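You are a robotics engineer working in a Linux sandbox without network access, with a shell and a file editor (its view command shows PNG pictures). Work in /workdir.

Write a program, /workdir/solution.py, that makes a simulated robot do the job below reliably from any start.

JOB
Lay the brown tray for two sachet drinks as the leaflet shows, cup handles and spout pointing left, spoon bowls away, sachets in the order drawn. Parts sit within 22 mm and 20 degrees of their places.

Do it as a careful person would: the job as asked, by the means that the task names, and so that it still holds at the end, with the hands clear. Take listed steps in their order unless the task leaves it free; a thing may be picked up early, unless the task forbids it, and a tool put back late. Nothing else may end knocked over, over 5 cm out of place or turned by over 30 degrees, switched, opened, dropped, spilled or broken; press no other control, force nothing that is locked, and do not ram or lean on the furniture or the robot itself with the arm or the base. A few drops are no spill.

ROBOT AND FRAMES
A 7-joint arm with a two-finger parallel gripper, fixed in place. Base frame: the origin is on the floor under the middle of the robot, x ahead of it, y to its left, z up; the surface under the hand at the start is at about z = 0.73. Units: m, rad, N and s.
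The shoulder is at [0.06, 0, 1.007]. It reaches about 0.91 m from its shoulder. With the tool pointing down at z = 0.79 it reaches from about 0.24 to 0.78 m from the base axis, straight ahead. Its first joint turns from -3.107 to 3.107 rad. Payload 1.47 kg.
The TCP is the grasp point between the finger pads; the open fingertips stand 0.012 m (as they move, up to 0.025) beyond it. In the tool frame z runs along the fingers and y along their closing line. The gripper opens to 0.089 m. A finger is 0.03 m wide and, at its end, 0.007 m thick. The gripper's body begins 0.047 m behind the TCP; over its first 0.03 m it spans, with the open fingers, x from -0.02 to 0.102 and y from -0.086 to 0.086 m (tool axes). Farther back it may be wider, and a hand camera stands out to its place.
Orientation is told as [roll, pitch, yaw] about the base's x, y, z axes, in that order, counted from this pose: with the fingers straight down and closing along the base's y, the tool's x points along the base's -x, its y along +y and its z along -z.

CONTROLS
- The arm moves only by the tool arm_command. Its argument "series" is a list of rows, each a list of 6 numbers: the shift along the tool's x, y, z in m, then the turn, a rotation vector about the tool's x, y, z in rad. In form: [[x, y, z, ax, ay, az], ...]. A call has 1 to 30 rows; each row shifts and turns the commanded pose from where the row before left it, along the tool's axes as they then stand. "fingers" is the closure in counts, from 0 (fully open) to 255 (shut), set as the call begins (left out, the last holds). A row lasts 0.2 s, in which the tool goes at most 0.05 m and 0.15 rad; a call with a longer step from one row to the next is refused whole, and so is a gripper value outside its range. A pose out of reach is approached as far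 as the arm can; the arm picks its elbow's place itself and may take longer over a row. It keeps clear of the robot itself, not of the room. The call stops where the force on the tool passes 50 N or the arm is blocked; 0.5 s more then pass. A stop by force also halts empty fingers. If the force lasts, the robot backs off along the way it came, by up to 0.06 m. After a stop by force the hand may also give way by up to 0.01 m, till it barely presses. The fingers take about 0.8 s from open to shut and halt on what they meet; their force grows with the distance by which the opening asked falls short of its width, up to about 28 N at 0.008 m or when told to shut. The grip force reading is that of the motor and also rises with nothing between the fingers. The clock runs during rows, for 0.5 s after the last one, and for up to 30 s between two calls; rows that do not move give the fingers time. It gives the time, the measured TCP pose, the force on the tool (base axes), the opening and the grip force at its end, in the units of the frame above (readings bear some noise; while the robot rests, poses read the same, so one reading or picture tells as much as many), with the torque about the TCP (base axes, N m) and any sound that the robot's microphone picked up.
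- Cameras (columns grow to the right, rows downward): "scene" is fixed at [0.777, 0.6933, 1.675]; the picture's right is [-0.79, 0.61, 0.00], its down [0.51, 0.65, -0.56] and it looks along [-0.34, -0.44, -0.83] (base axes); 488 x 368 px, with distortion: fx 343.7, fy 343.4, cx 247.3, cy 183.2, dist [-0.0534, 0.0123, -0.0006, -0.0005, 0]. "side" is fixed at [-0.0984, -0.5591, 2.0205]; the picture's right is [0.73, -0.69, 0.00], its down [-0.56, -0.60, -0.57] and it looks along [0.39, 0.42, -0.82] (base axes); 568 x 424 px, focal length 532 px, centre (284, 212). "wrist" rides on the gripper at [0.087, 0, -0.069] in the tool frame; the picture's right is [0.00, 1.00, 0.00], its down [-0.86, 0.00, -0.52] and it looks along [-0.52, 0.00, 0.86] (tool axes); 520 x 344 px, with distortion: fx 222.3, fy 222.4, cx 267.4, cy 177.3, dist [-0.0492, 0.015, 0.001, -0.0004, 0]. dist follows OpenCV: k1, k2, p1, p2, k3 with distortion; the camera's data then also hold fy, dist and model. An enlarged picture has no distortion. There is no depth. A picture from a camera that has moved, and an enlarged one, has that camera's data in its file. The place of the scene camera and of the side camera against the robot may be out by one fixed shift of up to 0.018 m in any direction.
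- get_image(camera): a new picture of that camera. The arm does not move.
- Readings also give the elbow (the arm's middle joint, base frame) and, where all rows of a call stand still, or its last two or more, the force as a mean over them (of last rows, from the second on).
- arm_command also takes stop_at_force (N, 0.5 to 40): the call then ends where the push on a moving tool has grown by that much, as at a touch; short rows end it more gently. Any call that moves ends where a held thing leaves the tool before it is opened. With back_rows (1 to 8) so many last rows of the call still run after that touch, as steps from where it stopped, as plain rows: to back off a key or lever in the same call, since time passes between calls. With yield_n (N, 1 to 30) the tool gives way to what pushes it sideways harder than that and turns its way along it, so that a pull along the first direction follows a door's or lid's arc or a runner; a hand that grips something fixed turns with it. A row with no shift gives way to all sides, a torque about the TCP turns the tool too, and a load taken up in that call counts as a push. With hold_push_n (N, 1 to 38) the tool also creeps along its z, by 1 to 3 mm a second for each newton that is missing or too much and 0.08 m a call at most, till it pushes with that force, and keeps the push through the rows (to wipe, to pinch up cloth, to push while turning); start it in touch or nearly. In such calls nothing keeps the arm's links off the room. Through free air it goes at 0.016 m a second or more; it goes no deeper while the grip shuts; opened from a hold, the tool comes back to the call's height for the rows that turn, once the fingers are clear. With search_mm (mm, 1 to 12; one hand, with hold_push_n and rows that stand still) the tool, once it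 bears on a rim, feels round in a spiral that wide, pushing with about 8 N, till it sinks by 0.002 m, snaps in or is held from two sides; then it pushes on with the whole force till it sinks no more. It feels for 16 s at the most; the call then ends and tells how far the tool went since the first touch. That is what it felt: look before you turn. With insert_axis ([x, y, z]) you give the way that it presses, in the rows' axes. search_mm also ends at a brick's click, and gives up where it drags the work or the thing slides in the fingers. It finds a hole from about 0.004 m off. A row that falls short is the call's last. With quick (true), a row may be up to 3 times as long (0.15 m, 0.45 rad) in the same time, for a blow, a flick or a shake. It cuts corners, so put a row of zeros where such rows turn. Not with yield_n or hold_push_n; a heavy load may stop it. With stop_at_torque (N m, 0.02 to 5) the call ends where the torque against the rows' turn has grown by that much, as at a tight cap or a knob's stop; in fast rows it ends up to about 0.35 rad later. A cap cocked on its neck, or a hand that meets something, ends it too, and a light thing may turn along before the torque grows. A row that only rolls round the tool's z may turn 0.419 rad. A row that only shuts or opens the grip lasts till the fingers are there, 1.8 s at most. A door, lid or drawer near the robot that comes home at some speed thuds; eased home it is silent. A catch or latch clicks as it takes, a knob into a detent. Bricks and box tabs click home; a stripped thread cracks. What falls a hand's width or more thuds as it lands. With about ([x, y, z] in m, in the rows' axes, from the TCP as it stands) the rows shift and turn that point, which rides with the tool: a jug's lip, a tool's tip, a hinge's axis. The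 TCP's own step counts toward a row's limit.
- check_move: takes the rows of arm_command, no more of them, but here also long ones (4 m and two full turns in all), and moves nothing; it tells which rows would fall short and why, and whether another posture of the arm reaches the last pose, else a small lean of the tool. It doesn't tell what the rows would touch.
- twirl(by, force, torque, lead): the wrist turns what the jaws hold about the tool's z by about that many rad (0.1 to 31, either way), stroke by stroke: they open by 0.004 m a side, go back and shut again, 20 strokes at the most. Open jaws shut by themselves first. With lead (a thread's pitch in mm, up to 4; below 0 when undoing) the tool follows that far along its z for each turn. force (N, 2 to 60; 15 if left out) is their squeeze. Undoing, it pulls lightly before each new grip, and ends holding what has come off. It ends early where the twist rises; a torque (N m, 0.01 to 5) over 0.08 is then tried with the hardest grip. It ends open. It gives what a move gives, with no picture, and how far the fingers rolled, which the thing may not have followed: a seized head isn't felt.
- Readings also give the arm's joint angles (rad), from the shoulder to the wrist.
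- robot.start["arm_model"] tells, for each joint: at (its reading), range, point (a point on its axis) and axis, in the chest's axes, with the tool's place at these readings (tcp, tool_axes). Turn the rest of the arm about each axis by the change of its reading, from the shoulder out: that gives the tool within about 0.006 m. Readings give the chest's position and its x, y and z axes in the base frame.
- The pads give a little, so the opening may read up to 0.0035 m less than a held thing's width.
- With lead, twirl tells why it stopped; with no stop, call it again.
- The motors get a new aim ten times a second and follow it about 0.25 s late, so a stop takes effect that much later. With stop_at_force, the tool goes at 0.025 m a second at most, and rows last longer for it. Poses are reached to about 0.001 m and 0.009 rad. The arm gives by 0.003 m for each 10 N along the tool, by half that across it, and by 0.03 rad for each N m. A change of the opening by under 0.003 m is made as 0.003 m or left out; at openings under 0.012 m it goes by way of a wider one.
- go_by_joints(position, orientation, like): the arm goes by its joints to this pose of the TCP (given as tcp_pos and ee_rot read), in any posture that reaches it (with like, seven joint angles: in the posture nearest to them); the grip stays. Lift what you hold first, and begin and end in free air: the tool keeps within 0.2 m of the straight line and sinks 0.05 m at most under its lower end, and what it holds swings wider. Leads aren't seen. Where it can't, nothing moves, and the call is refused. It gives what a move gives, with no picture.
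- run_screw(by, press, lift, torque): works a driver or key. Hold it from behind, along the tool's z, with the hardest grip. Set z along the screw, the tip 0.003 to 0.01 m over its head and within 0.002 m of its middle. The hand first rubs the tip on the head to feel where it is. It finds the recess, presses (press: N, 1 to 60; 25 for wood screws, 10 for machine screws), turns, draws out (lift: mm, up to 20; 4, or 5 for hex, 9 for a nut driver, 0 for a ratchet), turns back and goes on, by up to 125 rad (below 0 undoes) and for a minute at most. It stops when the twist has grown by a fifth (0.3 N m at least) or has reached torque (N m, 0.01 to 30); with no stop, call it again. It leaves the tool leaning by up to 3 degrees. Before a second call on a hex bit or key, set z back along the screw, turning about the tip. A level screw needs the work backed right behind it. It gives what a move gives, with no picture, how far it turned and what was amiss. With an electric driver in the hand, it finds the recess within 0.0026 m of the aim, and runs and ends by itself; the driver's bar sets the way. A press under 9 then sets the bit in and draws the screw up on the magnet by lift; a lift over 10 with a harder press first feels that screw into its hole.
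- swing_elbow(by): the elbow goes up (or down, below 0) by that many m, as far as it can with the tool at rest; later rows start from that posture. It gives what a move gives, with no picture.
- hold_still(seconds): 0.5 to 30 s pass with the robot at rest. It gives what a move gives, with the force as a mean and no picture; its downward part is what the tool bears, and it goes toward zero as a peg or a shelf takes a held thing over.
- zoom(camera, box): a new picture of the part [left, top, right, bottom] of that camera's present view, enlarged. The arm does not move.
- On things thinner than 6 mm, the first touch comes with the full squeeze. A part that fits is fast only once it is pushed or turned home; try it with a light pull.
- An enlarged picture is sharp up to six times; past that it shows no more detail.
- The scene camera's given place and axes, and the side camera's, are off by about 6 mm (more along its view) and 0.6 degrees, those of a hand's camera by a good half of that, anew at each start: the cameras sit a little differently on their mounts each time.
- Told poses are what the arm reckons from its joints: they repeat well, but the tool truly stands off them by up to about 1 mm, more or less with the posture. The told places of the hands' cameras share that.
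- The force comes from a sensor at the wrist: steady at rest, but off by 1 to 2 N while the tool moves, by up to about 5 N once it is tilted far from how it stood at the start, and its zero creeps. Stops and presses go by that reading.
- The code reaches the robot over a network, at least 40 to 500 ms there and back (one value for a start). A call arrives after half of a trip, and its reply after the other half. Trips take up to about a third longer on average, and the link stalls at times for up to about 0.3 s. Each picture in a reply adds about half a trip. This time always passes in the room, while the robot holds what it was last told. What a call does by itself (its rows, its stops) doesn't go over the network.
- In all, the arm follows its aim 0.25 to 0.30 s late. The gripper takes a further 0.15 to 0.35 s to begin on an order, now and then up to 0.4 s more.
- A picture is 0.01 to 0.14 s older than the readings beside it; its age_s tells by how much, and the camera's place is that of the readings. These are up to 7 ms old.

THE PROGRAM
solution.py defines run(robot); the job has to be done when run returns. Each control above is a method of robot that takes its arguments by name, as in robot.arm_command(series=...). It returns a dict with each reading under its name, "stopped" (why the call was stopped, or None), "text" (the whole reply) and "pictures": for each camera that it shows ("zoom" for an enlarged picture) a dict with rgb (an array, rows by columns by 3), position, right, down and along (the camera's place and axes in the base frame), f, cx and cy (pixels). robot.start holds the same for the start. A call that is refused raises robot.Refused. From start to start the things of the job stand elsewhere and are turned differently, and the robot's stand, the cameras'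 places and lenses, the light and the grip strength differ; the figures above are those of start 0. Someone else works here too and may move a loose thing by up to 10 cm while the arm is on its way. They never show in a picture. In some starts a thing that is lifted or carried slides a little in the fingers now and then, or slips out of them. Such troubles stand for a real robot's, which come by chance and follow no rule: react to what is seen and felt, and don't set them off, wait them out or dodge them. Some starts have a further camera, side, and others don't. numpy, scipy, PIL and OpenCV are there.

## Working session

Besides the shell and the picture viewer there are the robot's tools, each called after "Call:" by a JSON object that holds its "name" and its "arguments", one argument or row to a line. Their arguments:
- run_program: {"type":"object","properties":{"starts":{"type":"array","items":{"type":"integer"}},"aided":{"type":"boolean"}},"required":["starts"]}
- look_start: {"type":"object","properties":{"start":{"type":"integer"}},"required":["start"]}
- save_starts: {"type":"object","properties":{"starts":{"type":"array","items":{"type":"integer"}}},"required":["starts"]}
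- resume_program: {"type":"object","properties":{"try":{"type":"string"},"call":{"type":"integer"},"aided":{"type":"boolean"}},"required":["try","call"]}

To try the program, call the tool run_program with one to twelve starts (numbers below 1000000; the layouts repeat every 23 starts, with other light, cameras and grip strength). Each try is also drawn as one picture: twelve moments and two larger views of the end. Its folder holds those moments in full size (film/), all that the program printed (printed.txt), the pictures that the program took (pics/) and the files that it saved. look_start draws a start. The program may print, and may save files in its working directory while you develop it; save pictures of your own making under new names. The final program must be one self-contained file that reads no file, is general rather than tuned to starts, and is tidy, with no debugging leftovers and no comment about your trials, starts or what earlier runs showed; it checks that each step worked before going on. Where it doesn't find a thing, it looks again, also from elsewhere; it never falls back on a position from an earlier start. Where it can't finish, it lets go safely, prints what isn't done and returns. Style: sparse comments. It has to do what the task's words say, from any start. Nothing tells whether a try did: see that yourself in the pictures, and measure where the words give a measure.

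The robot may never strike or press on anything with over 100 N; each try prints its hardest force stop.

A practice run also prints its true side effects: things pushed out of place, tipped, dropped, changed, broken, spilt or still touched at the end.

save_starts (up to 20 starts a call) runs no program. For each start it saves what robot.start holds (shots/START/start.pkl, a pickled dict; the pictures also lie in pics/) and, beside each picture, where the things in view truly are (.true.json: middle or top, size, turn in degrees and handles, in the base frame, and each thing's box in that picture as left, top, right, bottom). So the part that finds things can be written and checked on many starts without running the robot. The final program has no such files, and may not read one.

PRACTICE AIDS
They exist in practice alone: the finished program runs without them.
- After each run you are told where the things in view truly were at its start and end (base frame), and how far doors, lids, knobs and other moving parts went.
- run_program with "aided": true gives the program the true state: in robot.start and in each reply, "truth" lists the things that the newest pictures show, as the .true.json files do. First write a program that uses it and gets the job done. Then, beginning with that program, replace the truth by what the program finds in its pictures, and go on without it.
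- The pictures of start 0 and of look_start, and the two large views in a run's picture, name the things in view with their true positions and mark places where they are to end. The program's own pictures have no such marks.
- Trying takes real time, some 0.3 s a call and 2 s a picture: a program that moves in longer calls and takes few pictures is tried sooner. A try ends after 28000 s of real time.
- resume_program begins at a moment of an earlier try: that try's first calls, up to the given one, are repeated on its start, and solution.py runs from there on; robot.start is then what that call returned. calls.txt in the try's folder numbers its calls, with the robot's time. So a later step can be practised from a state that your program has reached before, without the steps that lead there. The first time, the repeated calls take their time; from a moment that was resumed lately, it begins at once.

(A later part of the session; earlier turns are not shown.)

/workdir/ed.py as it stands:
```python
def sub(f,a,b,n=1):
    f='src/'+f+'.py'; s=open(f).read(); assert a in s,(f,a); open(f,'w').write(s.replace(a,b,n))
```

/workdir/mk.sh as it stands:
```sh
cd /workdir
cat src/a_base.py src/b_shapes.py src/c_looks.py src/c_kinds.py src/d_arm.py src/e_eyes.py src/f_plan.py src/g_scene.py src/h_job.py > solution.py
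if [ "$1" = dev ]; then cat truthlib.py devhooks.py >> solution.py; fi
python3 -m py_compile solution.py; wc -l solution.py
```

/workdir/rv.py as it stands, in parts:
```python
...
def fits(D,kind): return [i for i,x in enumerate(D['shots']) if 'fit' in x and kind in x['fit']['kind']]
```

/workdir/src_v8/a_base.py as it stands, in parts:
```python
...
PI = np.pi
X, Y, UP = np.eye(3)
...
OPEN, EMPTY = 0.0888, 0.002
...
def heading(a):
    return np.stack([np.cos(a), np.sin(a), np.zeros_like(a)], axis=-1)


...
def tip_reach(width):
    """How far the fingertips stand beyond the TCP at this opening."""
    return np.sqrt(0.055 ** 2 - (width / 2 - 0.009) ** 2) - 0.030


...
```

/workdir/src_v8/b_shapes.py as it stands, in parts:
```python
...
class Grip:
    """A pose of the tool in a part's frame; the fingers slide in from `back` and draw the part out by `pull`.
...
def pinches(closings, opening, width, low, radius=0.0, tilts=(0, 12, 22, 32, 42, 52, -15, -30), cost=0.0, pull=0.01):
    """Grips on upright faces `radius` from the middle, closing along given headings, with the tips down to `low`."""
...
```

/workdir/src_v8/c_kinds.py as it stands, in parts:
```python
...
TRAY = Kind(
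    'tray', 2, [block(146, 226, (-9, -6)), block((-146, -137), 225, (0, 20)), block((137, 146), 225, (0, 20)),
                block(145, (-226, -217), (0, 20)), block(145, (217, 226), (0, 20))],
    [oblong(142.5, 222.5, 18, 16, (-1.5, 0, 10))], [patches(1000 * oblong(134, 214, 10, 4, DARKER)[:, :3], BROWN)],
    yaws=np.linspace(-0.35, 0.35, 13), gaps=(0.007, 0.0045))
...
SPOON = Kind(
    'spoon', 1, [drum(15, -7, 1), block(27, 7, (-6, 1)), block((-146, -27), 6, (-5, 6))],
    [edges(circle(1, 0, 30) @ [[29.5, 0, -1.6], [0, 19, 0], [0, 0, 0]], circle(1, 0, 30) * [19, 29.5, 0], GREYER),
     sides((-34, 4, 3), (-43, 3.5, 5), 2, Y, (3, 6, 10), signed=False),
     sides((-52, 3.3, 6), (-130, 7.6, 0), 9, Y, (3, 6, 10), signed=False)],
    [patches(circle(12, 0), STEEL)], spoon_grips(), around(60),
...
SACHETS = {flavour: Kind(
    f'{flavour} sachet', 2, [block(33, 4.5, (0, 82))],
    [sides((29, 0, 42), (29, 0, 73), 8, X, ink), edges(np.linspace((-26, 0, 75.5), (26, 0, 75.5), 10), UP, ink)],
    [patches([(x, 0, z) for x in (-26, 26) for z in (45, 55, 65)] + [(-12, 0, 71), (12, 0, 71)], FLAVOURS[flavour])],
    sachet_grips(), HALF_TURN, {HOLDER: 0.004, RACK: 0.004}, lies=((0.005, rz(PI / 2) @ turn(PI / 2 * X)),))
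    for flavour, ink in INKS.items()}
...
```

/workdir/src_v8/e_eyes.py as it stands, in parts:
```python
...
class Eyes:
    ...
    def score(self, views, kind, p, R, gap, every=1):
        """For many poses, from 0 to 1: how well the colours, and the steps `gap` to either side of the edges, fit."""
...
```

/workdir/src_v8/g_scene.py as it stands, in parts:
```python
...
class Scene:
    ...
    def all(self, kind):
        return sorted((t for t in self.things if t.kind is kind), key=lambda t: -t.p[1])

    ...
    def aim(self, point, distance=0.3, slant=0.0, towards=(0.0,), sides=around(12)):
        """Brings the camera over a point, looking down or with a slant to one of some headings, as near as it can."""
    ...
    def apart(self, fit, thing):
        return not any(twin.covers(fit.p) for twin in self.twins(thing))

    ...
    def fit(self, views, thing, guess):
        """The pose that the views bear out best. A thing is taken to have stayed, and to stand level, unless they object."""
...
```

```bash
cd /workdir; cat src/a_base.py src/b_shapes.py src/c_looks.py
```

```text
"""Lays the drinks tray for two as the leaflet shows it, finding every part with the wrist camera."""
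import itertools
from contextlib import suppress
from dataclasses import dataclass, field, replace

import cv2
import numpy as np
from scipy.optimize import least_squares
from scipy.spatial.transform import Rotation

PI = np.pi
X, Y, UP = np.eye(3)
TABLE = 0.73
TRAY_FLOOR = TABLE + 0.005
HOVER = TABLE + 0.14
OPEN, EMPTY = 0.0888, 0.002
TOOL_DOWN = np.diag([-1.0, 1.0, -1.0])


class Trouble(Exception):
    """A step did not work; the part is looked for and tried again."""


def turn(v):
    return Rotation.from_rotvec(v).as_matrix()


def rotvec(R):
    return Rotation.from_matrix(R).as_rotvec()


def rz(a):
    return turn(np.multiply.outer(a, UP))


def norm(v):
    return np.linalg.norm(v, axis=-1)


def unit(v):
    return v / norm(v)[..., None]


def heading(a):
    return np.stack([np.cos(a), np.sin(a), np.zeros_like(a)], axis=-1)


def azimuth(v):
    return np.arctan2(v[1], v[0])


def wrap(a, period=2 * PI):
    return (a + period / 2) % period - period / 2


def around(n):
    return np.arange(n) * 2 * PI / n


def tip(angle, towards):
    """The turn that leans a downward direction by `angle` to a heading."""
    return turn(-np.multiply.outer(angle, heading(towards + PI / 2)))


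def tool(camera_side, tilt=0.0, towards=0.0):
    """Tool axes: the camera at heading `camera_side`, the fingers leaning by `tilt` to heading `towards`."""
    return tip(tilt, towards) @ rz(camera_side + PI) @ TOOL_DOWN


def tip_reach(width):
    """How far the fingertips stand beyond the TCP at this opening."""
    return np.sqrt(0.055 ** 2 - (width / 2 - 0.009) ** 2) - 0.030


class Kinematics:
    def __init__(self, start):
        model, chest = start['arm_model'], np.array(start['chest position'])
        self.at = np.array(model['at'])
        self.point, self.axis = np.array(model['point']) + chest, unit(np.array(model['axis']))
        self.tcp = np.array(model['tcp']) + chest
        self.axes = Rotation.from_matrix(np.array(model['tool_axes']).T).as_matrix()
        self.cross = np.cross(np.eye(3), self.axis[:, None, :])
        self.shoulder = self.point[1]

    def forward(self, q):
        """For many postures: TCP, tool axes, and a point on and the direction of each joint's axis."""
        d = (q - self.at)[..., None, None]
        steps = np.eye(3) + np.sin(d) * self.cross + (1 - np.cos(d)) * (self.cross @ self.cross)
        R, t = np.tile(np.eye(3), (len(q), 1, 1)), 0.0
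        points, axes = np.empty((2, len(q), 7, 3))
        for i in range(7):
            points[:, i], axes[:, i] = R @ self.point[i] + t, R @ self.axis[i]
            R = R @ steps[:, i]
            t = points[:, i] - R @ self.point[i]
        return R @ self.tcp + t, R @ self.axes, points, axes

    def inverse(self, p, R):
        """Postures for many poses, and which poses are well within reach.

        The elbow stays up, and swings aside only where the last joint would come too near its stop.
        """
        low, high = [-2.4, -1.0, -1.0, 0.5, -2.9, 0.12, -99], [2.4, 1.9, 1.0, 3.0, 2.9, 2.9, 99]
        wrist = p - 0.25 * R[:, :, 2] - self.shoulder
        q = np.tile([0, 0.2, 0, 1.8, 0, 1.2, 0], (len(p), 1))
        q[:, 0] = np.arctan2(wrist[:, 1], wrist[:, 0])
        x = np.einsum('nij,ni->nj', self.forward(q)[1], R[:, :, 0])
        q[:, 6] = np.arctan2(x[:, 1], x[:, 0])
        for free, rounds in (([0, 1, 3, 4, 5, 6], 20), ([0, 1, 2, 3, 4, 5], 10)):
            for _ in range(rounds):
                p_now, R_now, points, axes = self.forward(q)
                miss = np.hstack([p - p_now, 0.3 * rotvec(R @ R_now.transpose(0, 2, 1))])
                J = np.concatenate([np.cross(axes, p_now[:, None] - points), 0.3 * axes], axis=2)[:, free]
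                step = np.linalg.solve(J @ J.transpose(0, 2, 1) + 2e-4 * np.eye(6), J @ miss[..., None])[..., 0]
                q[:, free] += step / np.maximum(1, np.abs(step).max(axis=1, keepdims=True) / 0.35)
                q = np.clip(q, low, high)
            q[:, 6] = np.clip(wrap(q[:, 6]), -2.95, 2.95)
        return q, norm(miss) < 5e-4


# Shapes: what the hand must keep clear of

@dataclass
class Solid:
    middle: np.ndarray
    half: np.ndarray
    round: bool = False
    lean: float = 0.0

    def distance(self, points):
        v = points @ turn(self.lean * Y) - self.middle
        d = np.abs(v) - self.half
        if self.round:
            d = np.stack([norm(v[..., :2]) - self.half[0], d[..., 2]], axis=-1)
        return norm(np.maximum(d, 0)) + np.minimum(d.max(axis=-1), 0)

    def balls(self, pad=0.0):
        """Rows of x, y, z, radius that fill the solid."""
        r = self.half.min()
        steps = [np.linspace(r - h, h - r, min(5, int(np.ceil(h / r - 0.01)))) for h in self.half]
        return np.array([[*(self.middle + at), r + pad] for at in itertools.product(*steps)])


def block(*sides, **options):
    """A box from its sides in mm; a single number stands for minus to plus that much."""
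    ends = np.array([s if isinstance(s, tuple) else (-s, s) for s in sides]) / 1000
    return Solid(ends.mean(axis=1), (ends[:, 1] - ends[:, 0]) / 2, **options)


def drum(radius, bottom, top):
    return block(radius, radius, (bottom, top), round=True)


FINGERTIP = np.vstack([block(15, (0, 7), (-18, 0)).balls(), block(15, (0, 12), (-40, -18)).balls()])
FINGER = np.vstack([block(15, (0, 20), (-60, -40)).balls(0.002), block(15, (8, 34), (-78, -54)).balls(0.002)])
KNUCKLE = block(15, (31, 57), (-64, -38)).balls(0.002)
PALM = np.vstack([s.balls(0.004) for s in (
    block(22, 54, (-100, -47)), block(37, 54, (-170, -96)), block(45, 45, (-300, -170)),
    block((72, 113), 17, (-100, -60)), block((30, 95), 17, (-145, -100)), block((-56, -20), 20, (-140, -85)))])
TIPS = 2 * len(FINGERTIP)


def hand(width):
    """Balls that cover the hand in the tool's frame, those of the fingertips first."""
    shift = [0, width / 2, tip_reach(width), 0]
    moving = FINGERTIP + shift, FINGER + shift, KNUCKLE + [0, 0.33 * width, -0.28 * width, 0]
    return np.vstack([balls * [1, side, 1, 1] for balls in moving for side in (1, -1)] + [PALM])


def posed(balls, p, R):
    """The balls at each of many poses."""
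    centres = balls[..., :3] @ R.transpose(0, 2, 1) + p[:, None]
    return np.concatenate([centres, np.broadcast_to(balls[..., 3:], centres[..., :1].shape)], axis=-1)


def clearance(balls, things, held=None):
    """For each set of balls, the gap to the table and the things; the fingertips may touch the grip of `held`."""
    centres, radii = balls[..., :3], balls[..., 3]
    gaps = np.minimum(0.04, centres[..., 2] - radii - TABLE + 0.006)
    for thing in things:
        near = np.nonzero(((centres - thing.p) ** 2).sum(axis=-1) < (thing.kind.extent + 0.04 + radii) ** 2)
        local = thing.local(centres[near])
        for i, solid in enumerate(thing.kind.solids):
            gap = solid.distance(local) - radii[near]
            if thing is held and i == 0:
                gap[near[1] < TIPS] = np.inf
            gaps[near] = np.minimum(gaps[near], gap)
    return gaps.min(axis=-1)


@dataclass
class Grip:
    """A pose of the tool in a part's frame; the fingers slide in from `back` and draw the part out by `pull`.

    While the part is held well, the opening reads at most `give` less than its width.
    """
    p: np.ndarray
    R: np.ndarray
    opening: float
    width: float
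    cost: float
    back: tuple = (0, 0, 0)
    pull: tuple = (0, 0, 0)
    skew: float = 0.0
    give: float = 0.007

    @property
    def release(self):
        return min(self.opening, self.width + 0.012)

    def holds(self, width):
        return width > max(EMPTY, self.width - self.give)

    def above(self, level, part):
        """The same grip, a little higher if the fingertips would dig into the ground."""
        x, y, z = part.R[2] @ self.R
        lowest = part.world(self.p)[2] + tip_reach(self.width) * z - 0.015 * abs(x) - (self.width / 2 + 0.007) * abs(y)
        return replace(self, p=self.p + np.clip(level - lowest, 0, 0.008) * part.R[2])


def pinches(closings, opening, width, low, radius=0.0, tilts=(0, 12, 22, 32, 42, 52, -15, -30), cost=0.0, pull=0.01):
    """Grips on upright faces `radius` from the middle, closing along given headings, with the tips down to `low`."""
    grips = []
    for closing, side, tilt in itertools.product(np.radians(closings), (PI / 2, -PI / 2), np.radians(tilts)):
        R = tool(closing + side, tilt, closing + side)
        pad = radius * heading(closing) + (low + 0.015 * (abs(np.sin(tilt)) + np.cos(tilt))) * UP
        grips.append(Grip(pad - (tip_reach(width) - 0.015) * R[:, 2], R, opening, width,
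                          cost + max(tilt, -2.5 * tilt), back=pull * UP, pull=pull * UP))
    return grips


def saucer_grips():
    """One finger slides in under the rim from the side, the other lies on it."""
    grips = []
    for way, side, (tilt, cost) in itertools.product(around(24), (PI / 2, -PI / 2), ((0.87, 0), (0.75, 0.6))):
        R = tool(way + side, tilt, way)
        up = np.sin(tilt) * UP + np.cos(tilt) * heading(way)
        depth = (0.013 - 0.007 * np.sin(tilt)) / np.cos(tilt)
        p = 0.0145 * UP - 0.0725 * heading(way) + (depth - tip_reach(0.016)) * R[:, 2] + 0.008 * up
        grips.append(Grip(p, R, 0.016, 0.006, cost, back=-0.025 * heading(way) + 0.001 * UP, give=0.0026))
    return grips


def spoon_grips():
    """Across the bowl, from beyond its tip; a little askew only where the arm reaches no other way."""
    grips = []
    for slope, side, skew in itertools.product(np.radians([50, 35, 65, 80, 95, 110, 15]), (PI, 0), (0, 0.15, -0.15, 0.28, -0.28)):
        R = tool(side, slope, PI) @ turn(skew * X)
        p = 0.006 * np.array([-np.cos(slope), 0, np.sin(slope)]) - (tip_reach(0.038) - 0.009) * R[:, 2]
        grips.append(Grip(p, R, 0.05, 0.038, abs(slope - 0.87) + 0.6 * (side == 0) + 20 * abs(skew),
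                          back=-0.03 * R[:, 2], pull=(0.03, 0, 0), skew=skew))
    return (grips + ground_grips(-UP, Y, 0.011, [(x, 0, -4) for x in (-80, -60, -105)], (0, 20, -20), 8)
            + ground_grips(UP, Y, 0.011, [(x, 0, 11) for x in (-65, -80)], (0, 20, -20, -35, -50), 8))


def toppled_pot_grips():
    """Round the body near one of its ends, where the fingers pass the spout; they slide in along their length."""
    grips = []
    ends = [*itertools.product((0.074, 0.085), range(30, 67, 12)), *itertools.product((0.002, 0.012, 0.026), range(60, 136, 15))]
    for way, side, camera, (z, tilt) in itertools.product(np.radians(range(30, 151, 12)), (1, -1), (0, PI), ends):
        R = tool(side * way + camera, np.radians(tilt), side * way)
        p = z * UP - (tip_reach(0.069) - 0.012) * R[:, 2]
        grips.append(Grip(p, R, OPEN, 0.069, 30 * abs(z - 0.05), back=-0.04 * R[:, 2]))
    return grips


def ground_grips(down, across, width, corners, tilts, cost):
    """For a flat thing fallen on its side `down`: the fingers close `across` it, their lowest corner on the ground."""
    grips = []
    for corner, tilt, y in itertools.product(corners, np.radians(tilts), (across, -across)):
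        z = turn(tilt * across) @ down
        x = np.cross(y, z)
        p = np.array(corner) / 1000 - tip_reach(width) * z - 0.015 * np.sign(round(x @ down, 3)) * x
        grips.append(Grip(p, np.column_stack([x, y, z]), min(OPEN, width + 0.01), width, cost + abs(tilt) / 2,
                          back=-0.02 * z, pull=-0.02 * down, give=0.004 + 0.3 * width))
    return grips


def sachet_grips():
    """By its faces; by its edges only as a last resort, as when it lies flat."""
    grips = []
    for opening, cost in ((0.022, 0), (0.015, 1)):
        grips += pinches([90], opening, 0.006, 0.054, tilts=(0, 12, 22, 32, -12, -24), cost=cost, pull=0.032)
    for face in (1, -1):
        for z in (64, 48, 30, 14):
            grips += ground_grips(face * Y, face * X, 0.065, [(0, 7 * face, z)], (-65, -50, -38, -20, 0, 20, 40), 15 - z / 50)
        grips += ground_grips(face * Y, UP, 0.082, [(x, 7 * face, 41) for x in (-20, 0, 20)], (-40, -20, 0, 20, 40), 15)
    return grips


# Looks: what the camera should see. A colour is (log green, log blue/green, log red/green), less that of the table.

def edges(points, normals, contrast, signed=True, drop=0):
    """Rows of edge tests: a point in mm, the way out of the thing, and weights for the colour step into it.

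    Where the wall below an edge has the thing's own colour and faces the camera, the outline lies `drop` mm lower.
    """
    points = np.array(points, float)
    rest = np.tile([*contrast, signed, drop / 1000], (len(points), 1))
    return np.hstack([points / 1000, np.broadcast_to(unit(np.array(normals, float)), points.shape), rest])


def circle(radius, z, n=8):
    return radius * heading(around(n) + 0.1) + z * UP


def ring(radius, z, contrast, n=32, **options):
    return edges(circle(radius, z, n), circle(1, 0, n), contrast, **options)


def sides(start, end, n, across, contrast, **options):
    """A straight edge and its mirror image across the axis `across`."""
    points = np.linspace(start, end, n)
    return np.vstack([edges(points, across, contrast, **options),
                      edges(points * (1 - 2 * across), -across, contrast, **options)])


def oblong(x, y, z, n, contrast, **options):
    return np.vstack([sides((x, -0.85 * y, z), (x, 0.85 * y, z), n, X, contrast, **options),
                      sides((-0.85 * x, y, z), (0.85 * x, y, z), n, Y, contrast, **options)])


def panel(x, bottom, top, n, contrast):
    """The outline of an upright oblong."""
    return np.vstack([sides((x, 0, bottom + 3), (x, 0, top - 3), n, X, contrast),
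                      edges(np.linspace((3 - x, 0, top), (x - 3, 0, top), n), UP, contrast),
                      edges(np.linspace((3 - x, 0, bottom), (x - 3, 0, bottom), n), -UP, contrast)])


def rod(start, end, radius, n, up, contrast, **options):
    """The outline of a rod as seen from `up`."""
    points, across = np.linspace(start, end, n), unit(np.cross(np.subtract(end, start), up))
    return np.vstack([edges(points + radius * way, way, contrast, **options) for way in (across, -across)])


def patches(points, colour):
    """Rows of colour tests: a point in mm, the colour expected there and its spread."""
    return np.hstack([np.array(points) / 1000, np.tile(np.ravel(colour), (len(points), 1))])
```

```bash
cd /workdir; cat > /tmp/e1.py <<'EOF'
from ed import sub
sub('c_kinds', """    pinches(range(45, 136, 15), OPEN, 0.069, 0.062) + pinches(range(45, 136, 15), OPEN, 0.069, 0.073, cost=0.5),
""", """    [grip for width, low, cost in ((0.072, 0.046, 0), (0.07, 0.062, 0.6), (0.069, 0.073, 1))
     for grip in pinches(range(45, 136, 15), OPEN, width, low, cost=cost)],
""")
sub('b_shapes', """        p = z * UP - (tip_reach(0.069) - 0.012) * R[:, 2]
        grips.append(Grip(p, R, OPEN, 0.069, 30 * abs(z - 0.05), back=-0.04 * R[:, 2]))
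""", """        p = z * UP - (tip_reach(0.07) - 0.012) * R[:, 2]
        grips.append(Grip(p, R, OPEN, 0.07, 30 * abs(z - 0.05), back=-0.04 * R[:, 2]))
""")
sub('g_scene', """        for tray in self.all(TRAY):
            free &= np.abs(places[:, 1] - tray.p[1]) < 0.7
        if kind is not SPOON:
""", """        if kind is not SPOON:
""")
sub('g_scene', """        free = np.ones(len(places), bool)
""", """        free = self.at_hand(places)
""")
sub('g_scene', """    def resting(self, thing, middle, reach):
""", """    def at_hand(self, places):
        \"\"\"Which places lie on this job's part of the table.\"\"\"
        return np.all([places[..., 0] > 0.15, *(np.abs(places[..., 1] - tray.p[1]) < 0.7 for tray in self.all(TRAY))], axis=0)

    def resting(self, thing, middle, reach):
""")
sub('g_scene', """            fits[-1].score -= 0.08 * (guise is thing.kind)
        return [fit for fit in fits if self.apart(fit, thing)]
""", """            fits[-1].score -= 0.08 * (guise.name not in (sachet.name for sachet in SACHETS.values()))
        return [fit for fit in fits if self.apart(fit, thing) and self.at_hand(fit.p)]
""")
sub('g_scene', """                    self.aim(point + aside * heading(outward + side + PI / 2), distance, slant, [outward + PI / 2], [outward + side])
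""", """                    beside = point + aside * heading(outward + side + PI / 2)
                    self.aim(beside, distance, slant, [outward + PI / 2], [outward + side])
""")
sub('e_eyes', """            return np.hstack([self.score(views, kind, *part, gap, every) for part in zip(*(np.array_split(a, 2) for a in (p, R)))])
""", """            halves = zip(np.array_split(p, 2), np.array_split(R, 2))
            return np.hstack([self.score(views, kind, *half, gap, every) for half in halves])
""")
sub('g_scene', """            fits[-1].score -= 0.08 * (guise.name not in (sachet.name for sachet in SACHETS.values()))
""", """            fits[-1].score -= 0.08 * (thing.kind not in SACHETS.values())
""")
EOF
PYTHONPATH=. python3 /tmp/e1.py; sh mk.sh; awk 'length > 130' src/*.py; grep -n "at_hand" src/*.py; cat ed.py; cat rv.py
```

```text
1286 solution.py
src/g_scene.py:56:    def at_hand(self, places):
src/g_scene.py:63:        free = self.at_hand(places)
src/g_scene.py:83:        return [fit for fit in fits if self.apart(fit, thing) and self.at_hand(fit.p)]
def sub(f,a,b,n=1):
    f='src/'+f+'.py'; s=open(f).read(); assert a in s,(f,a); open(f,'w').write(s.replace(a,b,n))
exec(open('vt.py').read())
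import warnings; warnings.simplefilter('ignore')
KINDS={k.name:k for k in (TRAY,LEAFLET,BEAKER,HOLDER,SPOON,SAUCER,CUP,POT,POT_LID,BOWL,BOWL_LID,RACK,*SACHETS.values())}
def run_(name):
    f=sorted(glob.glob(f'runs/{name}/shots.pkl'))[-1]; D=pickle.load(open(f,'rb'))
    return D
def pic(x):
    p=dict(x['pic']); p['rgb']=cv2.imdecode(p.pop('jpg'),1)[...,::-1].copy(); return p
def state(D,i):
    f=D['shots'][i]['fit']; sc=Scene.__new__(Scene); sc.eyes=Eyes(); sc.eyes.mount,sc.eyes.table=f['mount'],f['table']
    sc.things=[Thing(KINDS[n],p,R) for n,p,R in f['things']]; th=sc.things[f['me']]
    vs=[View(pic(x)) for x in D['shots'][i-1:i+1]]
    tr=[t for x in D['shots'][i-1:i+1] for t in truths(x) if t.kind is th.kind]; tr=min(tr,key=lambda t:norm(t.p-f['fit'][0])) if tr else None
    return sc,vs,th,Thing(th.kind,*f['guess']),Thing(th.kind,*f['fit']),tr
def draw(D,i,th=None,both=True):
    sc,vs,_,g,f,tr=state(D,i); out=[]; th=th or f
    for x,v in zip(D['shots'][i-1:i+1],vs):
        im=pic(x)['rgb']; im=np.uint8(255*(im/max(1,np.percentile(im,99.5))).clip(0,1)**0.8)
        for u in sc.eyes.project(v,th.world(th.kind.edges[:,:3])):
            if np.abs(u).max()<2000: cv2.circle(im,(int(round(u[0])),int(round(u[1]))),1,(0,255,0),-1)
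        out.append(im)
    return out
def show(items,cols=2,w=520,name='pics/m1.png'):
    ims=[]
    for n,i in items: ims+=draw(run_(n),i)
    sheet(ims,cols,name,w)
def fits(D,kind): return [i for i,x in enumerate(D['shots']) if 'fit' in x and kind in x['fit']['kind']]
```

```bash
cd /workdir; export OMP_NUM_THREADS=1; head -c 600 vt.py; (ALL=1 python3 dry.py 0 1 2 3 4 5 6 7 8 9 10 11 > o1.txt 2>&1 &) ; ALL=1 python3 dry.py 12 13 14 15 16 17 18 19 20 21 22 > o2.txt 2>&1; sleep 20; cat o1.txt o2.txt | cut -c1-170; grep -c '\*\*' o1.txt o2.txt
```

```text
import sys,os,time,glob
from sh import *
for f in ('a_base','b_shapes','c_looks','c_kinds','d_arm','e_eyes','f_plan','g_scene'): exec(open(f'src/{f}.py').read())
exec(open('truthlib.py').read())
np.set_printoptions(precision=2,suppress=True,linewidth=190)
ALL=[100,101,103,104,106,108,109,110,113]
def truths(x): return [t for t in (from_truth(t) for t in x['truth'] if 'centre' in t) if t and abs(t.p[1])<0.75]
def tablecol(e,d):
    g=np.array([[x,y,TABLE] for x in np.arange(0.3,0.8,0.01) for y in np.arange(-0.5,0.5,0.01) if abs(y)>0.25])
    e.table=np.zeros(3,np.float32)
    e.table=np.nanmedi0 5s rspo:c0.0,g6,h26 lspo:c0.0,g14,h25 lsau:c0.0,g14,h11 rsau:c0.0,g14,h11 ssug:c0.2,g17,h10 ppot:c0.2,g37,h12 rrac:c0.0,g4,h8 lcup:c0.0,g23,h13 rcup:c0.0,g23,h13 ssug:c
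1 8s rspo:c0.3,g6,h26 lspo:c0.0,g14,h25 lsau:c0.0,g14,h11 rsau:c0.0,g14,h11 ssug:c0.2,g19,h12 ppot:c0.2,g40,h12 rrac:c0.0,g4,h10 lcup:c0.0,g23,h13 rcup:c0.0,g23,h13 ssug:
2 6s rspo:c0.3,g6,h26 lspo:c0.5,g14,h26 lsau:c0.0,g14,h11 rsau:c0.0,g14,h11 ssug:c0.0,g14,h12 ppot:c0.2,g40,h12 rrac:c0.0,g4,h12 lcup:c0.0,g23,h13 rcup:c0.0,g23,h13 ssug:
3 6s rspo:c0.0,g6,h26 lspo:c1.0,g14,h26 lsau:c0.0,g14,h11 rsau:c0.0,g14,h13 ssug:c0.0,g14,h10 ppot:c0.4,g40,h14 rrac:c0.6,g5,h15 lcup:c0.0,g23,h13 rcup:c0.0,g23,h13 ssug:
4 5s rspo:c0.0,g6,h26 lspo:c0.0,g14,h25 lsau:c0.0,g14,h11 rsau:c0.0,g14,h15 ssug:c0.4,g22,h12 ppot:c0.0,g36,h11 rrac:c0.2,g5,h12 lcup:c0.0,g23,h13 rcup:c0.0,g23,h13 ssug:
5 8s rspo:c0.3,g6,h26 lspo:c0.0,g14,h25 lsau:c0.0,g14,h11 rsau:c0.0,g14,h11 ssug:c0.6,g22,h16 ppot:c0.0,g36,h11 rrac:c0.0,g4,h8 lcup:c0.0,g23,h13 rcup:c0.0,g23,h13 ssug:c
6 7s rspo:c0.0,g6,h26 lspo:c1.0,g14,h27 lsau:c0.0,g14,h11 rsau:c0.0,g14,h11 ssug:c0.0,g14,h10 ppot:c0.4,g36,h14 rrac:c0.0,g4,h12 lcup:c0.0,g23,h13 rcup:c0.0,g23,h13 ssug:
7 5s rspo:c0.0,g6,h26 lspo:c0.0,g14,h25 lsau:c0.0,g14,h11 rsau:c0.0,g14,h11 ssug:c0.0,g14,h10 ppot:c0.0,g36,h11 rrac:c0.0,g4,h12 lcup:c0.0,g23,h13 rcup:c0.0,g23,h13 ssug:
8 4s rspo:c0.0,g6,h26 lspo:c0.0,g14,h25 lsau:c0.0,g14,h11 rsau:c0.0,g14,h11 ssug:c0.6,g22,h16 ppot:c0.4,g40,h12 rrac:c0.0,g4,h8 lcup:c0.0,g23,h13 rcup:c0.0,g23,h13 ssug:c
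9 6s rspo:c0.0,g6,h26 lspo:c0.5,g14,h26 lsau:c0.0,g14,h11 rsau:c0.0,g14,h11 ssug:c0.0,g14,h10 ppot:c0.0,g36,h11 rrac:c0.0,g4,h12 lcup:c0.0,g23,h13 rcup:c0.0,g23,h13 ssug:
10 5s rspo:c0.0,g8,h26 lspo:c0.0,g14,h25 lsau:c0.0,g14,h11 rsau:c0.0,g14,h13 ssug:c0.2,g19,h10 ppot:c0.0,g36,h11 rrac:c0.0,g4,h12 lcup:c0.0,g23,h13 rcup:c0.0,g23,h13 ssug
11 11s rspo:c0.0,g6,h26 lspo:c0.8,g14,h26 lsau:c0.0,g14,h11 rsau:c0.0,g14,h15 ssug:c0.4,g17,h10 ppot:c0.2,g40,h14 rrac:c0.0,g4,h10 lcup:c0.0,g23,h13 rcup:c0.0,g23,h13 ssu
12 7s rspo:c0.0,g6,h26 lspo:c0.0,g14,h25 lsau:c0.0,g14,h11 rsau:c0.0,g14,h11 ssug:c0.2,g17,h10 ppot:c0.4,g40,h16 rrac:c0.0,g4,h8 lcup:c0.0,g23,h13 rcup:c0.0,g23,h13 ssug:
13 6s rspo:c0.0,g6,h26 lspo:c4.0,g14,h27 lsau:c0.0,g14,h11 rsau:c0.0,g14,h13 ssug:c0.2,g17,h10 ppot:c0.2,g40,h12 rrac:c0.0,g4,h8 lcup:c0.0,g23,h13 rcup:c0.0,g23,h13 ssug:
14 8s rspo:c0.0,g8,h26 lspo:c0.5,g12,h26 lsau:c0.0,g14,h11 rsau:c0.0,g14,h11 ssug:c0.2,g19,h10 ppot:c0.2,g40,h12 rrac:c3.1,g34,h16 lcup:c0.0,g23,h13 rcup:c0.0,g23,h13 ssu
15 7s rspo:c0.0,g6,h26 lspo:c0.0,g14,h25 lsau:c0.0,g14,h11 rsau:c0.0,g14,h11 ssug:c0.0,g14,h10 ppot:c0.2,g36,h12 rrac:c3.2,g36,h16 lcup:c0.0,g23,h13 rcup:c0.0,g23,h13 ssu
16 6s rspo:c0.0,g6,h26 lspo:c0.5,g14,h26 lsau:c0.0,g14,h11 rsau:c0.0,g14,h11 ssug:c0.4,g22,h12 ppot:c0.2,g37,h12 rrac:c0.0,g4,h10 lcup:c0.0,g23,h13 rcup:c0.0,g23,h13 ssug
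17 4s rspo:c0.3,g6,h27 lspo:c0.0,g14,h25 lsau:c0.0,g14,h11 rsau:c0.0,g14,h11 ssug:c0.2,g17,h10 ppot:c0.4,g40,h12 rrac:c0.0,g4,h8 lcup:c0.0,g23,h13 rcup:c0.0,g23,h13 ssug:
18 4s rspo:c0.3,g6,h26 lspo:c3.0,g15,h25 lsau:c0.0,g14,h11 rsau:c0.0,g14,h11 ssug:c0.0,g15,h10 ppot:c0.6,g36,h14 rrac:c0.0,g4,h8 lcup:c0.0,g23,h13 rcup:c0.0,g23,h13 ssug:
19 5s rspo:c0.0,g6,h26 lspo:c0.0,g14,h25 lsau:c0.0,g14,h13 rsau:c0.0,g14,h11 ssug:c1.0,g31,h13 ppot:c0.0,g36,h11 rrac:c0.2,g5,h12 lcup:c0.0,g23,h13 rcup:c0.0,g23,h13 ssug
20 7s rspo:c0.3,g6,h26 lspo:c1.0,g14,h27 lsau:c0.0,g14,h11 rsau:c0.0,g14,h15 ssug:c0.2,g17,h12 ppot:c0.2,g40,h12 rrac:c0.0,g4,h12 lcup:c0.0,g23,h13 rcup:c0.0,g23,h13 ssug
21 7s rspo:c0.3,g6,h26 lspo:c0.0,g14,h25 lsau:c0.0,g14,h11 rsau:c0.0,g14,h15 ssug:c0.0,g15,h10 ppot:c0.4,g40,h14 rrac:c0.2,g5,h8 lcup:c0.0,g23,h13 rcup:c0.0,g23,h13 ssug:
22 5s rspo:c0.0,g6,h26 lspo:c0.0,g14,h25 lsau:c0.0,g14,h11 rsau:c0.0,g14,h13 ssug:c0.0,g15,h10 ppot:c0.0,g36,h11 rrac:c0.0,g4,h12 lcup:c0.0,g23,h13 rcup:c0.0,g23,h13 ssug
o1.txt:0
o2.txt:0
```

```bash
cd /workdir; sh mk.sh; rm -rf src_v9; cp -r src src_v9; cp solution.py cand_v9.py; grep -n -i "truth\|debug\|open(" solution.py
```

```text
1286 solution.py
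```

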